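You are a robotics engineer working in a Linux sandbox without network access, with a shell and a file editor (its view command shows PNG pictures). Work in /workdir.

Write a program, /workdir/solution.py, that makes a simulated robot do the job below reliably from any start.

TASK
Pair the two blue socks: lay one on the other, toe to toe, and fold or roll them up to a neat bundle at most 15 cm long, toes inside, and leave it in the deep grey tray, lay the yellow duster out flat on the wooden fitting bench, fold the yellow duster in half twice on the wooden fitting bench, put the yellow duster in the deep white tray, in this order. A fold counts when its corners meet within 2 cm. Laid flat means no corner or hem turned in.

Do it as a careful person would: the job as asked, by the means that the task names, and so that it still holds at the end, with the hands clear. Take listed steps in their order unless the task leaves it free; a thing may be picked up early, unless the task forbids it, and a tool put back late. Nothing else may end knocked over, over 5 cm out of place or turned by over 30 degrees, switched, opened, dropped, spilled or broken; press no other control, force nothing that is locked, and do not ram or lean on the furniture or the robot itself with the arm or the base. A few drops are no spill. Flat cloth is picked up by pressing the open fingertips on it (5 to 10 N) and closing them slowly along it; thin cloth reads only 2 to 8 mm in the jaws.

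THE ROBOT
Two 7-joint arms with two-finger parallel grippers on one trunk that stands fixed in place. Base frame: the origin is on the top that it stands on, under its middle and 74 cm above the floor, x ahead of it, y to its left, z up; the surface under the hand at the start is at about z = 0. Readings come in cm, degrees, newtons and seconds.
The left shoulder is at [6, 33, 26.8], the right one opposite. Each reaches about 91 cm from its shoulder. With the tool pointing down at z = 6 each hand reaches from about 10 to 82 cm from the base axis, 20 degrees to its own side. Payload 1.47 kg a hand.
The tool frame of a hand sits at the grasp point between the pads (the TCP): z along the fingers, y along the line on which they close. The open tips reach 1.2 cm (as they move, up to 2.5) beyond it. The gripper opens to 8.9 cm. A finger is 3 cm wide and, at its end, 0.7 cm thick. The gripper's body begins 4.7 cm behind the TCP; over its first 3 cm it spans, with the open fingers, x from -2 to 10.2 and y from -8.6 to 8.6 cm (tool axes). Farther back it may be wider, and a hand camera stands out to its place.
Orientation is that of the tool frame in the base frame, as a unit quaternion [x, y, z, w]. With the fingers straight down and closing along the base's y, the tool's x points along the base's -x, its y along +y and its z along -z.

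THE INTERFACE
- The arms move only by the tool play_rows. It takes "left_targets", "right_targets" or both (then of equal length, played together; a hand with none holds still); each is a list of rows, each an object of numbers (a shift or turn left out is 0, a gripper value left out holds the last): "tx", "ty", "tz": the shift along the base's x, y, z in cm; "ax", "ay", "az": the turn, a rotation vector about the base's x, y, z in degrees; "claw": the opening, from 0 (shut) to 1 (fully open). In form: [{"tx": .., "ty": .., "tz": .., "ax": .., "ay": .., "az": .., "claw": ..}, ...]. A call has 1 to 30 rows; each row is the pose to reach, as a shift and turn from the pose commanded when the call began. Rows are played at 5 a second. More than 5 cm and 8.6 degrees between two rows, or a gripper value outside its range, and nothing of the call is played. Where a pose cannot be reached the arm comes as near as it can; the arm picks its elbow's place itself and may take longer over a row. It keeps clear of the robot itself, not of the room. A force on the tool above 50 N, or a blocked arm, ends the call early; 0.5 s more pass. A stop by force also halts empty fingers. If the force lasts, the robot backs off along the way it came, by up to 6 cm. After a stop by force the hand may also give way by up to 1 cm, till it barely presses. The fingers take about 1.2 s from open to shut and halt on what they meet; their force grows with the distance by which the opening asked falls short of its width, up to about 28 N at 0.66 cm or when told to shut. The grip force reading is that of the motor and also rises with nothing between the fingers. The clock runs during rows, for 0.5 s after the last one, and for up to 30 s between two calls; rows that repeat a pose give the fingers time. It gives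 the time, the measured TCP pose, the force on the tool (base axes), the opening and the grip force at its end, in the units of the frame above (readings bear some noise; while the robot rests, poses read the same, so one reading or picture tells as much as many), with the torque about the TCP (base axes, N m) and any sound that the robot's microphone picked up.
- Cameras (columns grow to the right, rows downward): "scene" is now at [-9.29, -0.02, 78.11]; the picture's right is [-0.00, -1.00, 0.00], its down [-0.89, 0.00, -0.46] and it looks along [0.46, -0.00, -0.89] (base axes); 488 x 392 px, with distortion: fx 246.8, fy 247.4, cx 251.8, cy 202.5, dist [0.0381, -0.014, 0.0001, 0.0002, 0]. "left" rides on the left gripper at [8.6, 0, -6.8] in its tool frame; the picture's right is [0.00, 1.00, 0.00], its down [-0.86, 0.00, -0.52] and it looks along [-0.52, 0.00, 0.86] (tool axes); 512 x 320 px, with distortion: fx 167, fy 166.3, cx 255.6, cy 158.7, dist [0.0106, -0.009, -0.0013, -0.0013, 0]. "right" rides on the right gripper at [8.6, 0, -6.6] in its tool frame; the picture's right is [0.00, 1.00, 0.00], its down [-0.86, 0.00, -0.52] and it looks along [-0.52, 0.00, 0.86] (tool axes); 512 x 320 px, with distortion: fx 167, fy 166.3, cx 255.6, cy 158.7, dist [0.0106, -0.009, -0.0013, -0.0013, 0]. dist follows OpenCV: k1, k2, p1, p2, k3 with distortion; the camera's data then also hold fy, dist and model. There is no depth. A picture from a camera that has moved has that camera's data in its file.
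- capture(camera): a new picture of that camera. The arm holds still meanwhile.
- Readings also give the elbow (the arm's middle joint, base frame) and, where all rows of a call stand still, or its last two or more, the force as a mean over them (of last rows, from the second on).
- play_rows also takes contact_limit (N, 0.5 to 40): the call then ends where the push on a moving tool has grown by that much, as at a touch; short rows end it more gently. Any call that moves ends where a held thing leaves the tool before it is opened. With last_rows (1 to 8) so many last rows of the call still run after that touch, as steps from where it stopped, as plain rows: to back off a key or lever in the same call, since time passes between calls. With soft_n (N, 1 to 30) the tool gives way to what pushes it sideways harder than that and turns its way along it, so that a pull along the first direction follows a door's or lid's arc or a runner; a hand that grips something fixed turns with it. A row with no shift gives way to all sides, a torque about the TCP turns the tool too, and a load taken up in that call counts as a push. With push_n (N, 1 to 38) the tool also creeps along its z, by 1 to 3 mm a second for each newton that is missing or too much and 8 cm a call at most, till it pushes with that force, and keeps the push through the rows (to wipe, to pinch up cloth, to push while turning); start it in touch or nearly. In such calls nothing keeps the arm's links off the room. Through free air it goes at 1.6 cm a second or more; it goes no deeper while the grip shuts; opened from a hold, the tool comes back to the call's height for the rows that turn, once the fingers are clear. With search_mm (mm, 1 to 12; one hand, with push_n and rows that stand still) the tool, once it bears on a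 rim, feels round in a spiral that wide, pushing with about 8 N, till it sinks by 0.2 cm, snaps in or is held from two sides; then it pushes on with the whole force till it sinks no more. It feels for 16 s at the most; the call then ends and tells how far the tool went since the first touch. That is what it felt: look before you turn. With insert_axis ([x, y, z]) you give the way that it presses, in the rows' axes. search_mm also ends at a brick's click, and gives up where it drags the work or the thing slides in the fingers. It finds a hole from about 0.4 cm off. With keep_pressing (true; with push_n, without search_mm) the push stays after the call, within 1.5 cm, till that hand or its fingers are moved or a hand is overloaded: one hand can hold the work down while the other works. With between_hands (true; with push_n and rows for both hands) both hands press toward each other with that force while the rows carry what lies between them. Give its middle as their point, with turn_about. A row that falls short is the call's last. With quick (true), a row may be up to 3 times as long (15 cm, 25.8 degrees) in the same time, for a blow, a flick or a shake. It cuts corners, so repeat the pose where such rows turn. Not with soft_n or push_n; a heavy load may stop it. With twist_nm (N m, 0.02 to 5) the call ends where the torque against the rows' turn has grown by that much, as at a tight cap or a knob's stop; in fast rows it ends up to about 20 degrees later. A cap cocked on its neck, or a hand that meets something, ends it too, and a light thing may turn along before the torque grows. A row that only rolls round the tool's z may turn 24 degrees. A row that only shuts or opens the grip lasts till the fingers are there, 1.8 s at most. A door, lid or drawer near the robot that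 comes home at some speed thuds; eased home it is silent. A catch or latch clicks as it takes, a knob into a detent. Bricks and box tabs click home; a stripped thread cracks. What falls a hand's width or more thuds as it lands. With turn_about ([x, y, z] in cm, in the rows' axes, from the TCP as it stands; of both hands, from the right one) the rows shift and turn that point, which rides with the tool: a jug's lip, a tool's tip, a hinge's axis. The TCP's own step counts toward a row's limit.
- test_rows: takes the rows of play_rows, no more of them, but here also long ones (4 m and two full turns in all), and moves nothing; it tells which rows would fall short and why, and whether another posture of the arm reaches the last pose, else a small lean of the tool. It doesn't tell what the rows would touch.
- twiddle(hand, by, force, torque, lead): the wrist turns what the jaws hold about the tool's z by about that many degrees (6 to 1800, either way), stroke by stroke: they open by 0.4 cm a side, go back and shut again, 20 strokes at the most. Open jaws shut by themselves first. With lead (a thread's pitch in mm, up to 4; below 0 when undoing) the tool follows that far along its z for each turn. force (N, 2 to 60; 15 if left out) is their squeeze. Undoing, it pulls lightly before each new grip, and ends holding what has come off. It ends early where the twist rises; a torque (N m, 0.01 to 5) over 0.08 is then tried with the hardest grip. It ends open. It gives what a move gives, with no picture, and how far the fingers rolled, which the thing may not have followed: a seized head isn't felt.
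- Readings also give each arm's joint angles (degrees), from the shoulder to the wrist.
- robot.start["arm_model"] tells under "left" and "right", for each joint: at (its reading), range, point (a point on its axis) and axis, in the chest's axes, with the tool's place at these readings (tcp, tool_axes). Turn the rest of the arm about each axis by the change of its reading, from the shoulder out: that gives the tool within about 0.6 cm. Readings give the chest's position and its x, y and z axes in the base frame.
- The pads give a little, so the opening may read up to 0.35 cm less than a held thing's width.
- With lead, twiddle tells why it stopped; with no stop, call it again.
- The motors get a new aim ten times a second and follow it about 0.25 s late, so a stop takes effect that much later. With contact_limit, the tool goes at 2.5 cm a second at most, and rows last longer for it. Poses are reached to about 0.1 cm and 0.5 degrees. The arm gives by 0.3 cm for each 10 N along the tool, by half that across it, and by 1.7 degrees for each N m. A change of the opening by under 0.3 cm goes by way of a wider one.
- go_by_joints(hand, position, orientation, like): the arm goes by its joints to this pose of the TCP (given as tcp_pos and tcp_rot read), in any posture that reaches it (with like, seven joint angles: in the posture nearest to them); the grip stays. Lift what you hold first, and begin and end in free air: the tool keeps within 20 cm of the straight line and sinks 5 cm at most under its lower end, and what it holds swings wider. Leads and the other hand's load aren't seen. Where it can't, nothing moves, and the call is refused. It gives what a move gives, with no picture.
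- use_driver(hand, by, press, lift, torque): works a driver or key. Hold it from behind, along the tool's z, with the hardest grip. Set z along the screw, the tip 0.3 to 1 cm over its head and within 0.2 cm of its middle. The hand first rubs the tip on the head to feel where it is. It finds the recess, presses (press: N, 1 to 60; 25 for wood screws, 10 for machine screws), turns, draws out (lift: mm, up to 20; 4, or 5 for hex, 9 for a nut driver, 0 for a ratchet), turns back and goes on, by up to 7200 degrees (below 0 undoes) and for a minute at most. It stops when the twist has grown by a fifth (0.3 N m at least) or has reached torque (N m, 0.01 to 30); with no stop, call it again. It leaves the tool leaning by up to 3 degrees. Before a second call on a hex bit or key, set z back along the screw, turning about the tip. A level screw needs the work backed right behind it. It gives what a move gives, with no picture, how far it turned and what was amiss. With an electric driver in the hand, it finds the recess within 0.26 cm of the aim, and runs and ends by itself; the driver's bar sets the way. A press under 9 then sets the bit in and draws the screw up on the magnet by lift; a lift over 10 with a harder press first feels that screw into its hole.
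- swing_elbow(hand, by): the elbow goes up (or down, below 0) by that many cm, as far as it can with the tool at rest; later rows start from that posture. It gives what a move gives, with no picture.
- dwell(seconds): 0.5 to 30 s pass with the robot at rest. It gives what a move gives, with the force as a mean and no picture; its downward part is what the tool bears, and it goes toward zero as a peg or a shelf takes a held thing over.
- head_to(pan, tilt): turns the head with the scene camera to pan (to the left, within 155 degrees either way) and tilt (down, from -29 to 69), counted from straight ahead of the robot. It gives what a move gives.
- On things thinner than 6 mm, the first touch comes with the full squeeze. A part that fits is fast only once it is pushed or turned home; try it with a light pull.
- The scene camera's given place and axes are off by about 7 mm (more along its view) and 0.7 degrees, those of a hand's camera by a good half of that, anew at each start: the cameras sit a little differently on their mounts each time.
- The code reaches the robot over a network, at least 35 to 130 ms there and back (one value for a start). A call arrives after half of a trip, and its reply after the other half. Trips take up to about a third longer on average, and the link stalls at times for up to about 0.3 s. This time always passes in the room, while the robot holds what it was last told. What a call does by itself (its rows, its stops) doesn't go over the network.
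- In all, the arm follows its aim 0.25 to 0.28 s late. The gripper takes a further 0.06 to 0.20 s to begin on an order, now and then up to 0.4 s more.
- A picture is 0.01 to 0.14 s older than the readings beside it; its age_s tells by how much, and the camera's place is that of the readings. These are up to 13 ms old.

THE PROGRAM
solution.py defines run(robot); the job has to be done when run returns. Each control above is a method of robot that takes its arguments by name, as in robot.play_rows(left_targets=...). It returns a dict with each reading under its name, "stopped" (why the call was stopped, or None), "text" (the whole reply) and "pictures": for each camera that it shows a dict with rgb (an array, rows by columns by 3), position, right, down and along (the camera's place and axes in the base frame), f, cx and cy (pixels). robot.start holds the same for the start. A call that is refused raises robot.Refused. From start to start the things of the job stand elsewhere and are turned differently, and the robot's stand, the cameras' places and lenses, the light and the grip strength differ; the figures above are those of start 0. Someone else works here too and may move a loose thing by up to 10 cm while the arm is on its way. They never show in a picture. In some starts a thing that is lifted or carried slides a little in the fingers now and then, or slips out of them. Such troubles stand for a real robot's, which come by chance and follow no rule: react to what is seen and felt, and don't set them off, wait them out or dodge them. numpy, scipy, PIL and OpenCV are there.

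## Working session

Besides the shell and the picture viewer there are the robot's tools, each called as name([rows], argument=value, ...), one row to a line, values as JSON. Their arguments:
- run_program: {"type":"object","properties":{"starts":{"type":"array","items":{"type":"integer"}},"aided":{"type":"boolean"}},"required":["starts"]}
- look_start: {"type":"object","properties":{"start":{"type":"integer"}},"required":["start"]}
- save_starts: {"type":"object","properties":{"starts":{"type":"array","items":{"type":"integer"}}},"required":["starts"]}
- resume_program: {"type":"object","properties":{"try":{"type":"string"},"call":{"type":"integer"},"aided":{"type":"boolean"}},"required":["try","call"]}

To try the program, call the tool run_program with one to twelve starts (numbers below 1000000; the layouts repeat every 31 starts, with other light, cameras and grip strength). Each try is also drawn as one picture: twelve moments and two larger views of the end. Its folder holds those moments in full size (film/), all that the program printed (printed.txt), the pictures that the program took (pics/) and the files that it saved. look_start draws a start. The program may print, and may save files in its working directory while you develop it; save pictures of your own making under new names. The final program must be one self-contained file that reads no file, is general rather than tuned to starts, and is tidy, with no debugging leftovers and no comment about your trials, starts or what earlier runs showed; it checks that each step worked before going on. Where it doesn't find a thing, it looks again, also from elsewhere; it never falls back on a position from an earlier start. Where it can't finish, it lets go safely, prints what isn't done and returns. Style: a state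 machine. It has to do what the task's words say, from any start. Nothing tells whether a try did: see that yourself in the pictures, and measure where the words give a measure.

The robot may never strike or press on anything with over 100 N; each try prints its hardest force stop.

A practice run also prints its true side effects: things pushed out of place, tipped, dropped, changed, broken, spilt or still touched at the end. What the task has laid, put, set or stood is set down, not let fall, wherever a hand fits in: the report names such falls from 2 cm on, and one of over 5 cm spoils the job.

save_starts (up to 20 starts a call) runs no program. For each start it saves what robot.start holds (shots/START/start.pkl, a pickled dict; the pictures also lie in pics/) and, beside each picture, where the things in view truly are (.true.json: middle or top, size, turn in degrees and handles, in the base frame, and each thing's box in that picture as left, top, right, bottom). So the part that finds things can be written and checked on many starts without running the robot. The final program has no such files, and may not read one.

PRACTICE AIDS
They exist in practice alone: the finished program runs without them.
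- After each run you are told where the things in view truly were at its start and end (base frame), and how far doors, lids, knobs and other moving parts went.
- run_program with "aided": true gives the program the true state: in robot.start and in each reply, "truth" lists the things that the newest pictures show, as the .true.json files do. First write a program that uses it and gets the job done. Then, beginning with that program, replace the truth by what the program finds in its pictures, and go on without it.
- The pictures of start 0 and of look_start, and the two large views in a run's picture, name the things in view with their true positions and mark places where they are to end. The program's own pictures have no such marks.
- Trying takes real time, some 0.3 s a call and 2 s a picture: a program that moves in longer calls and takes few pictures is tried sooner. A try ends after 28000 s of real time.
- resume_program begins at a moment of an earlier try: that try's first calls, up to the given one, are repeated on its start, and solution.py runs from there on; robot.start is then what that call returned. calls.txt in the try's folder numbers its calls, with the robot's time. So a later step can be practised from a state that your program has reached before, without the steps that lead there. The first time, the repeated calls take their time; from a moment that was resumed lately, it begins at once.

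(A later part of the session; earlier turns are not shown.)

run_program(starts=[403,404,407,410,411,412,414,417,418,422,423,433], aided=true)

```text
start 403: the program ran to its end; ended at 130 s after 62 calls; force stops 0; side effects: none; picture: runs/031_start403/film.png
truly, at the start (base frame, cm): blue sock middle [40.0, 58.6, 0.3], its own corners (two of the hem, then the upper outer ends) [[21.9, 63.0, 0.6], [39.4, 50.2, 0.2], [59.4, 60.1, 0.3], [55.7, 66.7, 0.6]], the middle of its top edge [37.2, 59.8, 0.2], 100% lying open; blue sock middle [40.0, 46.9, 0.3], its own corners (two of the hem, then the upper outer ends) [[21.9, 51.3, 0.6], [39.4, 38.5, 0.2], [59.4, 48.4, 0.3], [55.7, 55.0, 0.6]], the middle of its top edge [37.2, 48.1, 0.2], 100% lying open; yellow duster middle [56.2, 32.4, 1.9], its own corners [[65.4, 38.7, 1.5], [64.7, 28.0, 0.3], [45.4, 26.5, 0.5], [60.3, 42.5, 1.5]], 30% lying open; wooden fitting bench top [34.5, -0.5, 0.0], turned -90.0 degrees; deep white tray top [25.5, 9.8, 0.4], turned -34.0 degrees; deep white tray middle [25.5, 9.8, 2.3], turned -34.0 degrees; deep grey tray middle [7.2, 54.9, 2.3], turned -92.0 degrees
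truly, at the end (base frame, cm): blue sock middle [40.0, 58.6, 0.3], its own corners (two of the hem, then the upper outer ends) [[21.9, 63.0, 0.6], [39.4, 50.2, 0.2], [59.4, 60.1, 0.3], [55.7, 66.7, 0.6]], the middle of its top edge [37.2, 59.8, 0.2], 100% lying open; blue sock middle [40.0, 46.9, 0.3], its own corners (two of the hem, then the upper outer ends) [[21.9, 51.3, 0.6], [39.4, 38.5, 0.2], [59.4, 48.4, 0.3], [55.7, 55.0, 0.6]], the middle of its top edge [37.2, 48.1, 0.2], 100% lying open; yellow duster middle [29.4, -27.1, 0.7], its own corners [[16.5, -19.1, 1.2], [28.7, -42.9, 1.1], [28.1, -41.7, 0.3], [17.9, -16.6, 0.7]], 53% lying open; wooden fitting bench top [34.5, -0.5, 0.0], turned -90.0 degrees; deep white tray top [25.5, 9.8, 0.4], turned -34.0 degrees; deep white tray middle [25.5, 9.8, 2.3], turned -34.0 degrees
EXC Setback('the left hand fell short')

start 404: the program ran to its end; ended at 404 s after 238 calls; force stops 0; side effects: none; picture: runs/031_start404/film.png
truly, at the start (base frame, cm): blue sock middle [40.0, 78.6, 0.3], its own corners (two of the hem, then the upper outer ends) [[21.9, 83.0, 0.6], [39.4, 70.2, 0.2], [59.4, 80.1, 0.3], [55.7, 86.7, 0.6]], the middle of its top edge [37.2, 79.8, 0.2], 100% lying open; blue sock middle [40.0, 66.9, 0.3], its own corners (two of the hem, then the upper outer ends) [[21.9, 71.3, 0.6], [39.4, 58.5, 0.2], [59.4, 68.4, 0.3], [55.7, 75.0, 0.6]], the middle of its top edge [37.2, 68.1, 0.2], 100% lying open; yellow duster middle [56.2, 52.4, 1.9], its own corners [[65.4, 58.7, 1.5], [64.7, 48.0, 0.3], [45.4, 46.5, 0.5], [60.3, 62.5, 1.5]], 30% lying open; wooden fitting bench top [34.5, 19.5, 0.0], turned -90.0 degrees; deep white tray top [30.2, 33.6, 0.4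], turned 82.0 degrees; deep white tray middle [30.2, 33.6, 2.3], turned 82.0 degrees
truly, at the end (base frame, cm): deep grey tray top [11.0, 69.5, 0.4], turned -88.0 degrees; blue sock middle [40.0, 78.6, 0.3], its own corners (two of the hem, then the upper outer ends) [[21.9, 83.0, 0.6], [39.4, 70.2, 0.2], [59.4, 80.1, 0.3], [55.7, 86.7, 0.6]], the middle of its top edge [37.2, 79.8, 0.2], 100% lying open; blue sock middle [40.0, 66.9, 0.3], its own corners (two of the hem, then the upper outer ends) [[21.9, 71.3, 0.6], [39.4, 58.5, 0.2], [59.4, 68.4, 0.3], [55.7, 75.0, 0.6]], the middle of its top edge [37.2, 68.1, 0.2], 100% lying open; yellow duster middle [31.6, 34.6, 2.0], its own corners [[24.7, 28.1, 2.5], [24.7, 27.8, 1.7], [24.5, 29.1, 1.2], [24.2, 29.2, 0.7]], 25% lying open; wooden fitting bench top [34.5, 19.5, 0.0], turned -90.0 degrees; deep white tray top [30.2, 33.6, 0.4], turned 82.0 degrees; deep white tray middle [30.2, 33.6, 2.3], turned 82.0 degrees; deep grey tray middle [11.0, 69.5, 2.3], turned -88.0 degrees

start 407: the program ran to its end; ended at 343 s after 213 calls; force stops 0; side effects: none; picture: runs/031_start407/film.png
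truly, at the start (base frame, cm): blue sock middle [40.0, 58.6, 0.3], its own corners (two of the hem, then the upper outer ends) [[21.9, 63.0, 0.6], [39.4, 50.2, 0.2], [59.4, 60.1, 0.3], [55.7, 66.7, 0.6]], the middle of its top edge [37.2, 59.8, 0.2], 100% lying open; blue sock middle [40.0, 46.9, 0.3], its own corners (two of the hem, then the upper outer ends) [[21.9, 51.3, 0.6], [39.4, 38.5, 0.2], [59.4, 48.4, 0.3], [55.7, 55.0, 0.6]], the middle of its top edge [37.2, 48.1, 0.2], 100% lying open; yellow duster middle [56.2, 32.4, 1.9], its own corners [[65.4, 38.7, 1.5], [64.7, 28.0, 0.3], [45.4, 26.5, 0.5], [60.3, 42.5, 1.5]], 30% lying open; wooden fitting bench top [34.5, -0.5, 0.0], turned -90.0 degrees; deep white tray top [21.3, 16.4, 0.4], turned 8.0 degrees; deep white tray middle [21.3, 16.4, 2.3], turned 8.0 degrees
truly, at the end (base frame, cm): blue sock middle [40.0, 58.6, 0.3], its own corners (two of the hem, then the upper outer ends) [[21.9, 63.0, 0.6], [39.4, 50.2, 0.2], [59.4, 60.1, 0.3], [55.7, 66.7, 0.6]], the middle of its top edge [37.2, 59.8, 0.2], 100% lying open; blue sock middle [40.0, 46.9, 0.3], its own corners (two of the hem, then the upper outer ends) [[21.9, 51.3, 0.6], [39.4, 38.5, 0.2], [59.4, 48.4, 0.3], [55.7, 55.0, 0.6]], the middle of its top edge [37.2, 48.1, 0.2], 100% lying open; yellow duster middle [23.0, 17.8, 2.1], its own corners [[16.9, 11.0, 1.3], [16.1, 10.9, 1.7], [18.1, 10.0, 2.5], [17.4, 11.7, 0.7]], 25% lying open; wooden fitting bench top [34.5, -0.5, 0.0], turned -90.0 degrees; deep white tray top [21.3, 16.4, 0.4], turned 8.0 degrees; deep grey tray middle [7.8, 52.7, 2.3], turned -171.0 degrees; deep white tray middle [21.3, 16.4, 2.3], turned 8.0 degrees

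start 410: the program ran to its end; ended at 336 s after 194 calls; force stops 0; side effects: duster is still touched; picture: runs/031_start410/film.png
truly, at the start (base frame, cm): blue sock middle [40.0, 58.6, 0.3], its own corners (two of the hem, then the upper outer ends) [[21.9, 63.0, 0.6], [39.4, 50.2, 0.2], [59.4, 60.1, 0.3], [55.7, 66.7, 0.6]], the middle of its top edge [37.2, 59.8, 0.2], 100% lying open; blue sock middle [40.0, 46.9, 0.3], its own corners (two of the hem, then the upper outer ends) [[21.9, 51.3, 0.6], [39.4, 38.5, 0.2], [59.4, 48.4, 0.3], [55.7, 55.0, 0.6]], the middle of its top edge [37.2, 48.1, 0.2], 100% lying open; yellow duster middle [56.2, 32.4, 1.9], its own corners [[65.4, 38.7, 1.5], [64.7, 28.0, 0.3], [45.4, 26.5, 0.5], [60.3, 42.5, 1.5]], 30% lying open; wooden fitting bench top [34.5, -0.5, 0.0], turned -90.0 degrees; deep white tray top [16.5, 13.0, 0.4], turned 88.0 degrees; deep grey tray middle [11.6, 51.8, 2.3], turned -89.0 degrees; deep white tray middle [16.5, 13.0, 2.3], turned 88.0 degrees
truly, at the end (base frame, cm): deep grey tray top [11.6, 51.8, 0.4], turned -89.0 degrees; blue sock middle [40.0, 58.6, 0.3], its own corners (two of the hem, then the upper outer ends) [[21.9, 63.0, 0.6], [39.4, 50.2, 0.2], [59.4, 60.1, 0.3], [55.7, 66.7, 0.6]], the middle of its top edge [37.2, 59.8, 0.2], 100% lying open; blue sock middle [40.0, 46.9, 0.3], its own corners (two of the hem, then the upper outer ends) [[21.9, 51.3, 0.6], [39.4, 38.5, 0.2], [59.4, 48.4, 0.3], [55.7, 55.0, 0.6]], the middle of its top edge [37.2, 48.1, 0.2], 100% lying open; yellow duster middle [10.0, 19.9, 22.0], its own corners [[14.0, 15.7, 26.2], [14.7, 14.6, 24.4], [14.6, 13.9, 26.3], [14.7, 14.6, 26.3]], 14% lying open; wooden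 fitting bench top [34.5, -0.5, 0.0], turned -90.0 degrees; deep white tray top [16.5, 13.0, 0.4], turned 88.0 degrees; deep grey tray middle [11.6, 51.8, 2.3], turned -89.0 degrees; deep white tray middle [16.5, 13.0, 2.3], turned 88.0 degrees
EXC Setback('the right hand fell short')

start 411: the program ran to its end; ended at 235 s after 95 calls; force stops 0; side effects: none; picture: runs/031_start411/film.png
truly, at the start (base frame, cm): blue sock middle [40.0, 58.6, 0.3], its own corners (two of the hem, then the upper outer ends) [[21.9, 63.0, 0.6], [39.4, 50.2, 0.2], [59.4, 60.1, 0.3], [55.7, 66.7, 0.6]], the middle of its top edge [37.2, 59.8, 0.2], 100% lying open; blue sock middle [40.0, 46.9, 0.3], its own corners (two of the hem, then the upper outer ends) [[21.9, 51.3, 0.6], [39.4, 38.5, 0.2], [59.4, 48.4, 0.3], [55.7, 55.0, 0.6]], the middle of its top edge [37.2, 48.1, 0.2], 100% lying open; yellow duster middle [56.2, 32.4, 1.9], its own corners [[65.4, 38.7, 1.5], [64.7, 28.0, 0.3], [45.4, 26.5, 0.5], [60.3, 42.5, 1.5]], 30% lying open; wooden fitting bench top [34.5, -0.5, 0.0], turned -90.0 degrees; deep white tray top [23.7, 15.4, 0.4], turned -98.0 degrees; deep white tray middle [23.7, 15.4, 2.3], turned -98.0 degrees
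truly, at the end (base frame, cm): blue sock middle [40.0, 58.6, 0.3], its own corners (two of the hem, then the upper outer ends) [[21.9, 63.0, 0.6], [39.4, 50.2, 0.2], [59.4, 60.1, 0.3], [55.7, 66.7, 0.6]], the middle of its top edge [37.2, 59.8, 0.2], 100% lying open; blue sock middle [40.0, 46.9, 0.3], its own corners (two of the hem, then the upper outer ends) [[21.9, 51.3, 0.6], [39.4, 38.5, 0.2], [59.4, 48.4, 0.3], [55.7, 55.0, 0.6]], the middle of its top edge [37.2, 48.1, 0.2], 100% lying open; yellow duster middle [55.8, -15.1, 0.5], its own corners [[39.0, -23.2, 0.3], [48.8, 2.5, 0.3], [54.5, -10.4, 0.3], [67.6, -31.4, 0.7]], 78% lying open; wooden fitting bench top [34.5, -0.5, 0.0], turned -90.0 degrees; deep white tray top [23.7, 15.4, 0.4], turned -98.0 degrees; deep white tray middle [23.7, 15.4, 2.3], turned -98.0 degrees

start 412: the program ran to its end; ended at 355 s after 214 calls; force stops 0; side effects: none; picture: runs/031_start412/film.png
truly, at the start (base frame, cm): blue sock middle [40.0, 58.6, 0.3], its own corners (two of the hem, then the upper outer ends) [[21.9, 63.0, 0.6], [39.4, 50.2, 0.2], [59.4, 60.1, 0.3], [55.7, 66.7, 0.6]], the middle of its top edge [37.2, 59.8, 0.2], 100% lying open; blue sock middle [40.0, 46.9, 0.3], its own corners (two of the hem, then the upper outer ends) [[21.9, 51.3, 0.6], [39.4, 38.5, 0.2], [59.4, 48.4, 0.3], [55.7, 55.0, 0.6]], the middle of its top edge [37.2, 48.1, 0.2], 100% lying open; yellow duster middle [56.2, 32.4, 1.9], its own corners [[65.4, 38.7, 1.5], [64.7, 28.0, 0.3], [45.4, 26.5, 0.5], [60.3, 42.5, 1.5]], 30% lying open; wooden fitting bench top [34.5, -0.5, 0.0], turned -90.0 degrees; deep white tray top [24.0, 18.1, 0.4], turned -77.0 degrees; deep white tray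 middle [24.0, 18.1, 2.3], turned -77.0 degrees; deep grey tray middle [8.5, 52.5, 2.3], turned -78.0 degrees
truly, at the end (base frame, cm): deep grey tray top [8.5, 52.5, 0.4], turned -78.0 degrees; blue sock middle [40.0, 58.6, 0.3], its own corners (two of the hem, then the upper outer ends) [[21.9, 63.0, 0.6], [39.4, 50.2, 0.2], [59.4, 60.1, 0.3], [55.7, 66.7, 0.6]], the middle of its top edge [37.2, 59.8, 0.2], 100% lying open; blue sock middle [40.0, 46.9, 0.3], its own corners (two of the hem, then the upper outer ends) [[21.9, 51.3, 0.6], [39.4, 38.5, 0.2], [59.4, 48.4, 0.3], [55.7, 55.0, 0.6]], the middle of its top edge [37.2, 48.1, 0.2], 100% lying open; yellow duster middle [23.6, 16.8, 2.0], its own corners [[16.3, 22.3, 0.8], [16.0, 22.3, 1.4], [16.6, 18.4, 2.7], [18.0, 22.3, 0.7]], 24% lying open; wooden fitting bench top [34.5, -0.5, 0.0], turned -90.0 degrees; deep white tray top [24.0, 18.1, 0.4], turned -77.0 degrees; deep white tray middle [24.0, 18.1, 2.3], turned -77.0 degrees; deep grey tray middle [8.5, 52.5, 2.3], turned -78.0 degrees

start 414: the program ran to its end; ended at 407 s after 219 calls; force stops 0; side effects: none; picture: runs/031_start414/film.png
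truly, at the start (base frame, cm): blue sock middle [40.0, 58.7, 0.3], its own corners (two of the hem, then the upper outer ends) [[21.9, 63.0, 0.6], [39.3, 50.2, 0.2], [59.4, 60.1, 0.3], [55.6, 66.7, 0.6]], the middle of its top edge [37.2, 59.8, 0.2], 100% lying open; blue sock middle [40.0, 47.0, 0.3], its own corners (two of the hem, then the upper outer ends) [[21.9, 51.3, 0.6], [39.3, 38.5, 0.2], [59.4, 48.4, 0.3], [55.6, 55.0, 0.6]], the middle of its top edge [37.2, 48.1, 0.2], 100% lying open; yellow duster middle [56.2, 32.5, 1.9], its own corners [[65.4, 38.7, 1.5], [64.6, 28.0, 0.3], [45.4, 26.5, 0.5], [60.3, 42.5, 1.5]], 30% lying open; wooden fitting bench top [34.5, -0.5, 0.0], turned -90.0 degrees; deep white tray top [22.3, 17.4, 0.4], turned -98.0 degrees; deep white tray middle [22.3, 17.4, 2.3], turned -98.0 degrees; deep grey tray middle [8.3, 51.4, 2.3], turned -90.0 degrees
truly, at the end (base frame, cm): deep grey tray top [8.3, 51.4, 0.4], turned -90.0 degrees; blue sock middle [40.0, 58.7, 0.3], its own corners (two of the hem, then the upper outer ends) [[21.9, 63.0, 0.6], [39.3, 50.2, 0.2], [59.4, 60.1, 0.3], [55.6, 66.7, 0.6]], the middle of its top edge [37.2, 59.8, 0.2], 100% lying open; blue sock middle [40.0, 47.0, 0.3], its own corners (two of the hem, then the upper outer ends) [[21.9, 51.3, 0.6], [39.3, 38.5, 0.2], [59.4, 48.4, 0.3], [55.6, 55.0, 0.6]], the middle of its top edge [37.2, 48.1, 0.2], 100% lying open; yellow duster middle [22.8, 17.2, 2.2], its own corners [[29.5, 21.6, 0.7], [31.8, 20.4, 3.1], [31.4, 22.7, 1.8], [30.8, 21.6, 0.8]], 24% lying open; wooden fitting bench top [34.5, -0.5, 0.0], turned -90.0 degrees; deep white tray top [22.3, 17.4, 0.4], turned -98.0 degrees; deep white tray middle [22.3, 17.4, 2.3],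 turned -98.0 degrees; deep grey tray middle [8.3, 51.4, 2.3], turned -90.0 degrees

start 417: the program ran to its end; ended at 367 s after 217 calls; force stops 0; side effects: none; picture: runs/031_start417/film.png
truly, at the start (base frame, cm): deep grey tray top [8.4, 72.0, 0.4], turned -92.0 degrees; blue sock middle [40.0, 78.6, 0.3], its own corners (two of the hem, then the upper outer ends) [[21.9, 83.0, 0.6], [39.4, 70.2, 0.2], [59.4, 80.1, 0.3], [55.7, 86.7, 0.6]], the middle of its top edge [37.2, 79.8, 0.2], 100% lying open; blue sock middle [40.0, 66.9, 0.3], its own corners (two of the hem, then the upper outer ends) [[21.9, 71.3, 0.6], [39.4, 58.5, 0.2], [59.4, 68.4, 0.3], [55.7, 75.0, 0.6]], the middle of its top edge [37.2, 68.1, 0.2], 100% lying open; yellow duster middle [56.2, 52.4, 1.9], its own corners [[65.4, 58.7, 1.5], [64.7, 48.0, 0.3], [45.4, 46.5, 0.5], [60.3, 62.5, 1.5]], 30% lying open; wooden fitting bench top [34.5, 19.5, 0.0], turned -90.0 degrees; deep white tray top [26.2, 43.5, 0.4], turned -78.0 degrees; deep white tray middle [26.2, 43.5, 2.3], turned -78.0 degrees
truly, at the end (base frame, cm): deep grey tray top [8.4, 72.0, 0.4], turned -92.0 degrees; blue sock middle [40.0, 78.6, 0.3], its own corners (two of the hem, then the upper outer ends) [[21.9, 83.0, 0.6], [39.4, 70.2, 0.2], [59.4, 80.1, 0.3], [55.7, 86.7, 0.6]], the middle of its top edge [37.2, 79.8, 0.2], 100% lying open; blue sock middle [40.0, 66.9, 0.3], its own corners (two of the hem, then the upper outer ends) [[21.9, 71.3, 0.6], [39.4, 58.5, 0.2], [59.4, 68.4, 0.3], [55.7, 75.0, 0.6]], the middle of its top edge [37.2, 68.1, 0.2], 100% lying open; yellow duster middle [26.2, 43.1, 2.2], its own corners [[31.3, 51.0, 0.7], [33.2, 49.5, 0.9],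 [33.6, 46.9, 0.7], [31.7, 49.3, 2.2]], 24% lying open; wooden fitting bench top [34.5, 19.5, 0.0], turned -90.0 degrees; deep white tray top [26.2, 43.6, 0.4], turned -78.0 degrees; deep white tray middle [26.2, 43.6, 2.3], turned -78.0 degrees

start 418: the program ran to its end; ended at 402 s after 226 calls; force stops 0; side effects: none; picture: runs/031_start418/film.png
truly, at the start (base frame, cm): blue sock middle [40.0, 58.7, 0.3], its own corners (two of the hem, then the upper outer ends) [[21.9, 63.0, 0.6], [39.3, 50.2, 0.2], [59.4, 60.1, 0.3], [55.6, 66.7, 0.6]], the middle of its top edge [37.2, 59.8, 0.2], 100% lying open; blue sock middle [40.0, 47.0, 0.3], its own corners (two of the hem, then the upper outer ends) [[21.9, 51.3, 0.6], [39.3, 38.5, 0.2], [59.4, 48.4, 0.3], [55.6, 55.0, 0.6]], the middle of its top edge [37.2, 48.1, 0.2], 100% lying open; yellow duster middle [56.2, 32.5, 1.9], its own corners [[65.4, 38.7, 1.5], [64.6, 28.0, 0.3], [45.4, 26.5, 0.5], [60.3, 42.5, 1.5]], 30% lying open; wooden fitting bench top [34.5, -0.5, 0.0], turned -90.0 degrees; deep white tray top [28.8, 19.9, 0.4], turned -138.0 degrees; deep white tray middle [28.8, 19.9, 2.3], turned -138.0 degrees; deep grey tray middle [8.9, 53.7, 2.3], turned -94.0 degrees
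truly, at the end (base frame, cm): deep grey tray top [8.9, 53.7, 0.4], turned -94.0 degrees; blue sock middle [40.0, 58.7, 0.3], its own corners (two of the hem, then the upper outer ends) [[21.9, 63.0, 0.6], [39.3, 50.2, 0.2], [59.4, 60.1, 0.3], [55.6, 66.7, 0.6]], the middle of its top edge [37.2, 59.8, 0.2], 100% lying open; blue sock middle [40.0, 47.0, 0.3], its own corners (two of the hem, then the upper outer ends) [[21.9, 51.3, 0.6], [39.3, 38.5, 0.2], [59.4, 48.4, 0.3], [55.6, 55.0, 0.6]], the middle of its top edge [37.2, 48.1, 0.2], 100% lying open; yellow duster middle [29.1, 20.3, 2.0], its own corners [[29.6, 28.4, 0.7], [32.0, 28.2, 2.1], [29.8, 30.0, 1.7], [29.7, 29.7, 0.8]], 26% lying open; wooden fitting bench top [34.5, -0.5, 0.0], turned -90.0 degrees; deep white tray top [28.8, 20.0, 0.4], turned -138.0 degrees; deep white tray middle [28.8, 20.0, 2.3], turned -138.0 degrees

start 422: the program ran to its end; ended at 335 s after 200 calls; force stops 0; side effects: none; picture: runs/031_start422/film.png
truly, at the start (base frame, cm): blue sock middle [40.0, 58.6, 0.3], its own corners (two of the hem, then the upper outer ends) [[21.9, 63.0, 0.6], [39.4, 50.2, 0.2], [59.4, 60.1, 0.3], [55.7, 66.7, 0.6]], the middle of its top edge [37.2, 59.8, 0.2], 100% lying open; blue sock middle [40.0, 46.9, 0.3], its own corners (two of the hem, then the upper outer ends) [[21.9, 51.3, 0.6], [39.4, 38.5, 0.2], [59.4, 48.4, 0.3], [55.7, 55.0, 0.6]], the middle of its top edge [37.2, 48.1, 0.2], 100% lying open; yellow duster middle [56.2, 32.4, 1.9], its own corners [[65.4, 38.7, 1.5], [64.7, 28.0, 0.3], [45.4, 26.5, 0.5], [60.3, 42.5, 1.5]], 30% lying open; wooden fitting bench top [34.5, -0.5, 0.0], turned -90.0 degrees; deep white tray top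 [30.3, 21.4, 0.4], turned -123.0 degrees; deep white tray middle [30.3, 21.4, 2.3], turned -123.0 degrees; deep grey tray middle [6.7, 53.6, 2.3], turned -86.0 degrees
truly, at the end (base frame, cm): deep grey tray top [6.7, 53.6, 0.4], turned -86.0 degrees; blue sock middle [40.0, 58.6, 0.3], its own corners (two of the hem, then the upper outer ends) [[21.9, 63.0, 0.6], [39.4, 50.2, 0.2], [59.4, 60.1, 0.3], [55.7, 66.7, 0.6]], the middle of its top edge [37.2, 59.8, 0.2], 100% lying open; blue sock middle [40.0, 46.9, 0.3], its own corners (two of the hem, then the upper outer ends) [[21.9, 51.3, 0.6], [39.4, 38.5, 0.2], [59.4, 48.4, 0.3], [55.7, 55.0, 0.6]], the middle of its top edge [37.2, 48.1, 0.2], 100% lying open; yellow duster middle [31.7, 21.4, 2.1], its own corners [[22.1, 19.0, 1.2], [22.2, 19.2, 1.8], [25.9, 15.9, 3.4], [22.7, 19.7, 0.7]], 25% lying open; wooden fitting bench top [34.5, -0.5, 0.0], turned -90.0 degrees; deep white tray top [30.3, 21.4, 0.4], turned -123.0 degrees; deep white tray middle [30.3, 21.4, 2.3], turned -123.0 degrees; deep grey tray middle [6.7, 53.6, 2.3], turned -86.0 degrees

start 423: the program ran to its end; ended at 390 s after 222 calls; force stops 0; side effects: none; picture: runs/031_start423/film.png
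truly, at the start (base frame, cm): blue sock middle [40.0, 58.6, 0.3], its own corners (two of the hem, then the upper outer ends) [[21.9, 63.0, 0.6], [39.4, 50.2, 0.2], [59.4, 60.1, 0.3], [55.7, 66.7, 0.6]], the middle of its top edge [37.2, 59.8, 0.2], 100% lying open; blue sock middle [40.0, 46.9, 0.3], its own corners (two of the hem, then the upper outer ends) [[21.9, 51.3, 0.6], [39.4, 38.5, 0.2], [59.4, 48.4, 0.3], [55.7, 55.0, 0.6]], the middle of its top edge [37.2, 48.1, 0.2], 100% lying open; yellow duster middle [56.2, 32.4, 1.9], its own corners [[65.4, 38.7, 1.5], [64.7, 28.0, 0.3], [45.4, 26.5, 0.5], [60.3, 42.5, 1.5]], 30% lying open; wooden fitting bench top [34.5, -0.5, 0.0], turned -90.0 degrees; deep white tray top [18.0, 14.5, 0.4], turned 97.0 degrees; deep white tray middle [18.0, 14.5, 2.3], turned 97.0 degrees
truly, at the end (base frame, cm): blue sock middle [40.0, 58.6, 0.3], its own corners (two of the hem, then the upper outer ends) [[21.9, 63.0, 0.6], [39.4, 50.2, 0.2], [59.4, 60.1, 0.3], [55.7, 66.7, 0.6]], the middle of its top edge [37.2, 59.8, 0.2], 100% lying open; blue sock middle [40.0, 46.9, 0.3], its own corners (two of the hem, then the upper outer ends) [[21.9, 51.3, 0.6], [39.4, 38.5, 0.2], [59.4, 48.4, 0.3], [55.7, 55.0, 0.6]], the middle of its top edge [37.2, 48.1, 0.2], 100% lying open; yellow duster middle [17.8, 14.3, 2.2], its own corners [[10.6, 20.4, 1.1], [10.3, 19.9, 1.5], [10.7, 18.5, 2.1], [11.6, 19.4, 0.7]], 23% lying open; wooden fitting bench top [34.5, -0.5, 0.0], turned -90.0 degrees; deep white tray top [18.0, 14.5, 0.4], turned 97.0 degrees; deep grey tray middle [7.3, 52.1, 2.3], turned -81.0 degrees; deep white tray middle [18.0, 14.5, 2.3], turned 97.0 degrees

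start 433: the program ran to its end; ended at 351 s after 197 calls; force stops 1, the hardest at 50 N; side effects: cloth tray is still touched; picture: runs/031_start433/film.png
truly, at the start (base frame, cm): deep grey tray top [3.0, 64.0, 0.4], turned -98.0 degrees; blue sock middle [35.0, 73.6, 0.3], its own corners (two of the hem, then the upper outer ends) [[16.9, 78.0, 0.6], [34.4, 65.2, 0.2], [54.4, 75.1, 0.3], [50.7, 81.7, 0.6]], the middle of its top edge [32.2, 74.8, 0.2], 100% lying open; blue sock middle [35.0, 61.9, 0.3], its own corners (two of the hem, then the upper outer ends) [[16.9, 66.3, 0.6], [34.4, 53.5, 0.2], [54.4, 63.4, 0.3], [50.7, 70.0, 0.6]], the middle of its top edge [32.2, 63.1, 0.2], 100% lying open; yellow duster middle [51.2, 47.4, 1.9], its own corners [[60.4, 53.7, 1.5], [59.7, 43.0, 0.3], [40.4, 41.5, 0.5], [55.3, 57.5, 1.5]], 30% lying open; wooden fitting bench top [29.5, 14.5, 0.0], turned -90.0 degrees; deep white tray top [29.1, 25.0, 0.4], turned -172.0 degrees; deep white tray middle [29.1, 25.0, 2.3], turned -172.0 degrees
truly, at the end (base frame, cm): deep grey tray top [3.0, 64.0, 0.4], turned -98.0 degrees; blue sock middle [35.0, 73.6, 0.3], its own corners (two of the hem, then the upper outer ends) [[16.9, 78.0, 0.6], [34.4, 65.2, 0.2], [54.4, 75.1, 0.3], [50.7, 81.7, 0.6]], the middle of its top edge [32.2, 74.8, 0.2], 100% lying open; blue sock middle [35.0, 61.9, 0.3], its own corners (two of the hem, then the upper outer ends) [[16.9, 66.3, 0.6], [34.4, 53.5, 0.2], [54.4, 63.4, 0.3], [50.7, 70.0, 0.6]], the middle of its top edge [32.2, 63.1, 0.2], 100% lying open; yellow duster middle [29.6, 26.4, 2.6], its own corners [[34.8, 33.6, 0.8], [34.5, 29.0, 6.1], [36.2, 35.5, 2.3], [35.6, 34.1, 0.9]],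 22% lying open; wooden fitting bench top [29.5, 14.5, 0.0], turned -90.0 degrees; deep white tray top [29.1, 25.0, 0.4], turned -172.0 degrees; deep white tray middle [29.1, 25.0, 2.3], turned -172.0 degrees; deep grey tray middle [3.0, 64.0, 2.3], turned -98.0 degrees
EXC Setback('stopped in row 3 (left hand): the force on the tool passed its limit at 50 N (the readings
```

```bash
cd /workdir; for s in 403 404 407 410 411 412 414 417 418 422 423 433; do echo "== $s ($((s%31)))"; grep -aE "HALF|DRAG|F2|PROBE|NOSE|HELD|TRAY|PAT|NOFINGER|EXC" runs/031_start$s/printed.txt | sed -E 's/^ *[0-9.]+ +//' | sed -E "s/'//g" | cut -c1-230; done
```

```text
== 403 (0)
EXC Setback(the left hand fell short)
== 404 (1)
== 407 (4)
== 410 (7)
EXC Setback(the right hand fell short)
== 411 (8)
== 412 (9)
== 414 (11)
== 417 (14)
== 418 (15)
== 422 (19)
== 423 (20)
== 433 (30)
EXC Setback(stopped in row 3 (left hand): the force on the tool passed its limit at 50 N (the readings 
```

```bash
cd /workdir; cat dev/lg.sh; ls runs/031_start404 | head; cat dev/tail.py dev/hooks.py
```

```text
#!/bin/bash
# lg.sh START [run]: compact log of the newest run of that start
d=$(ls -d /workdir/runs/${2:-*}_start$1 | tail -1)
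sed -E 's/stopped in row//; s/; the c[a-z ]*  r/ r/; s/np.float64//g; s/array//g; s/([0-9]\.[0-9][0-9])[0-9]+/\1/g; s/play_rows/P/; s/the force on the tool changed by as much as was asked[^[]* ([lr]) \[/touch \1 [/' $d/log.txt | cut -c1-${W:-220}
calls.txt
film
film.png
log.txt
pics
printed.txt
solution.py
views


# ---- development aids ----
import os, time
np.set_printoptions(precision=2, suppress=True, linewidth=200)
START = int(os.getcwd().split('start')[-1].split('_')[0])
def log(*a):
    with open('log.txt','a') as f: print(*a,file=f)
class Spy:
    def __init__(s, robot):
        s.r=robot; s.start=robot.start; s.Refused=robot.Refused; s.n=0; s.truth=robot.start.get('truth'); s.t=0
    def __getattr__(s,name):
        def call(**k):
            t=time.time(); r=getattr(s.r,name)(**k); s.n+=1; s.t=r.get('time_s',s.t)
            hs=[h for h in HANDS if h+'_targets' in k or k.get('hand')==h]
            n=max([len(k.get(h+'_targets',[])) for h in HANDS])
            log(f"[{s.n}] {name} {n or ''} r{time.time()-t:.0f} t{r.get('time_s','')} {(r.get('stopped') or '')[:90]} {' '.join(r.get('pictures',{}))}", *[f"{h[0]} {r.get(h+'_tcp_pos')} F{r.get(h+'_ft_force')} w{r.get(h+'_gripper_width')} g{r.get(h+'_gripper_force')} E{np.round(r.get(h+'_elbow',0)).astype(int).tolist()} J{np.round(r.get(h+'_joint angles',0)).astype(int).tolist()} M{r.get(h+'_wrist_torque')}".replace(', ',',') for h in hs])
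            if name=='go_by_joints': log('     like',np.round(k['like']).astype(int).tolist())
            s.live=r.get('truth')
            if name=='capture' and isinstance(r.get('truth'),list):
                s.truth=r['truth']
                for t in r['truth']:
                    if 'own_corners' in t and t['name'][:4] in WATCH: log('     T',t['name'][:4],t['own_corners'],'top',t['top_z'],'open',t['lies_open'])
            return r
        return call
WATCH=['blue','yell']
_pic=Arms.picture
def _picture(self,camera):
    v=_pic(self,camera); v.tag=f'{self.robot.n:03d}'
    import pickle; os.makedirs('views',exist_ok=True)
    pickle.dump(dict(v.__dict__,rgb=np.clip(v.rgb+0.5,0,255).astype(np.uint8),blocked=np.packbits(v.blocked)),open(f'views/{v.tag}_{camera}_{NOTE[0]}.pkl','wb')); return v
Arms.picture=_picture
NOTE=['']
def note(t): NOTE[0]=t; log('==',t)
real_run=globals().get('run')
def run(robot):
    import traceback
    r=Spy(robot); log('start',START,time.ctime())
    try: main(r)
    except Exception as e: log(traceback.format_exc()); print('EXC',repr(e)[:100])
    log('end',time.ctime())
def V(*a): return np.array(a,float)

def true_room(T):
    b=[t for t in T if 'bench' in t['name']][0]; R=Room(Box(V(*b['top'][:2]),b['yaw'],V(134,78)))
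    for t in T:
        if 'tray' in t['name']: R.trays[t['name'].split()[1]]=Box(V(*t.get('centre',t.get('top'))[:2]),t['yaw'],V(21,20))
    return R

import traceback, json
LAST=['']; FORCE=[None]; PEEK=[True]
STAGE={'stack_socks':1,'fold_toes':2,'fold_heels':3,'stow_socks':4,'fold_in_half':1,'fold_in_quarter':2,'stow_duster':3}
def hook(name):
    f=getattr(Job,name)
    def g(J):
        if name.startswith('inspect'): note(f'{name}{STAGE.get(LAST[0],0) if (name[8:]=="socks")==("sock" in LAST[0] or LAST[0] in("fold_toes","fold_heels")) else 0}')
        else: note(name); LAST[0]=name
        t=time.process_time()
        try: nxt=f(J)
        except Exception as e:
            log('SETBACK',e)
            if not isinstance(e,Setback): log(traceback.format_exc())
            raise
        log('CPU %.1f'%(time.process_time()-t))
        if name=='survey' and 'truth' in J.arms.robot.start:
            R=known_room()[0]; log('ROOM',J.room.wall_offsets-R.wall_offsets,[(k,round(float(norm(t.centre-R.trays[k].centre)),1)) for k,t in J.room.trays.items() if k in R.trays])
        if name=='inspect_duster' and J.spread and nxt==J.spread_duster: log('SPREAD',J.spread.centre,heading(J.spread.ahead),J.spread.height)
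        if name.startswith('inspect') and FORCE[0]: nxt=FORCE[0](J,nxt)
        return nxt
    g.__name__=name; setattr(Job,name,g)
for _n in [*ATTEMPTS,'inspect_socks','inspect_duster']: hook(_n)
_find=Job.find
def find(J,name):
    S=_find(J,name)
    if name=='duster' and J.folds: log('AX',(S[0].box.centre.round(1).tolist(),round(float(S[0].box.angle),1),round(float(heading(J.folds[-1])),1),round(float(heading(J.folds[0])),1),round(float(J.hem),1),round(float(J.side),1)))
    log('SEEN',[(round(s.area),s.box.size.round(1).tolist(),round(float(norm(s.outline[::3,None]-s.outline[::3]).max()),1)) for s in S]); return S
Job.find=find
_ft=Job.find_tray
def find_tray(J,name):
    old=NOTE[0]; NOTE[0]='tray'
    try: t=_ft(J,name)
    finally: NOTE[0]=old
    log('TRAY',name,t.centre.round(1),t.angle); return t
Job.find_tray=find_tray
_scoop,_open=Arms.scoop,Arms.open_from
def peek(): return PEEK[0] and any(k in NOTE[0] for k in('stow_duster','quarter','test'))
def scoop(A,grips,*a):
    _scoop(A,grips,*a); log('HELD',*[A.width(h) for h in grips])
    if peek(): A.picture(next(iter(grips)))
def open_from(A,hand,*a):
    if peek(): A.picture(hand)
    _open(A,hand,*a)
    if peek(): A.picture(hand)
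Arms.scoop,Arms.open_from=scoop,open_from
def setvar(v):
    log('VAR',v)
    for k,x in v.items():
        if isinstance(x,dict): globals()[k].__dict__.update(x)
        else: globals()[k]=x
def known_room():
    o=json.load(open('/workdir/dev/rooms.json'))[str(START%31)]; B=lambda b:Box(V(*b[0]),b[1],V(*b[2]))
    R=Room(B(o['bench'])); R.trays={k:B(t) for k,t in o['trays'].items()}; return R,Box(V(*o['duster']),0.,V(24,24))
def true_corners(r): return V(*[t for t in r.truth if 'duster' in t['name']][0]['own_corners'])
```

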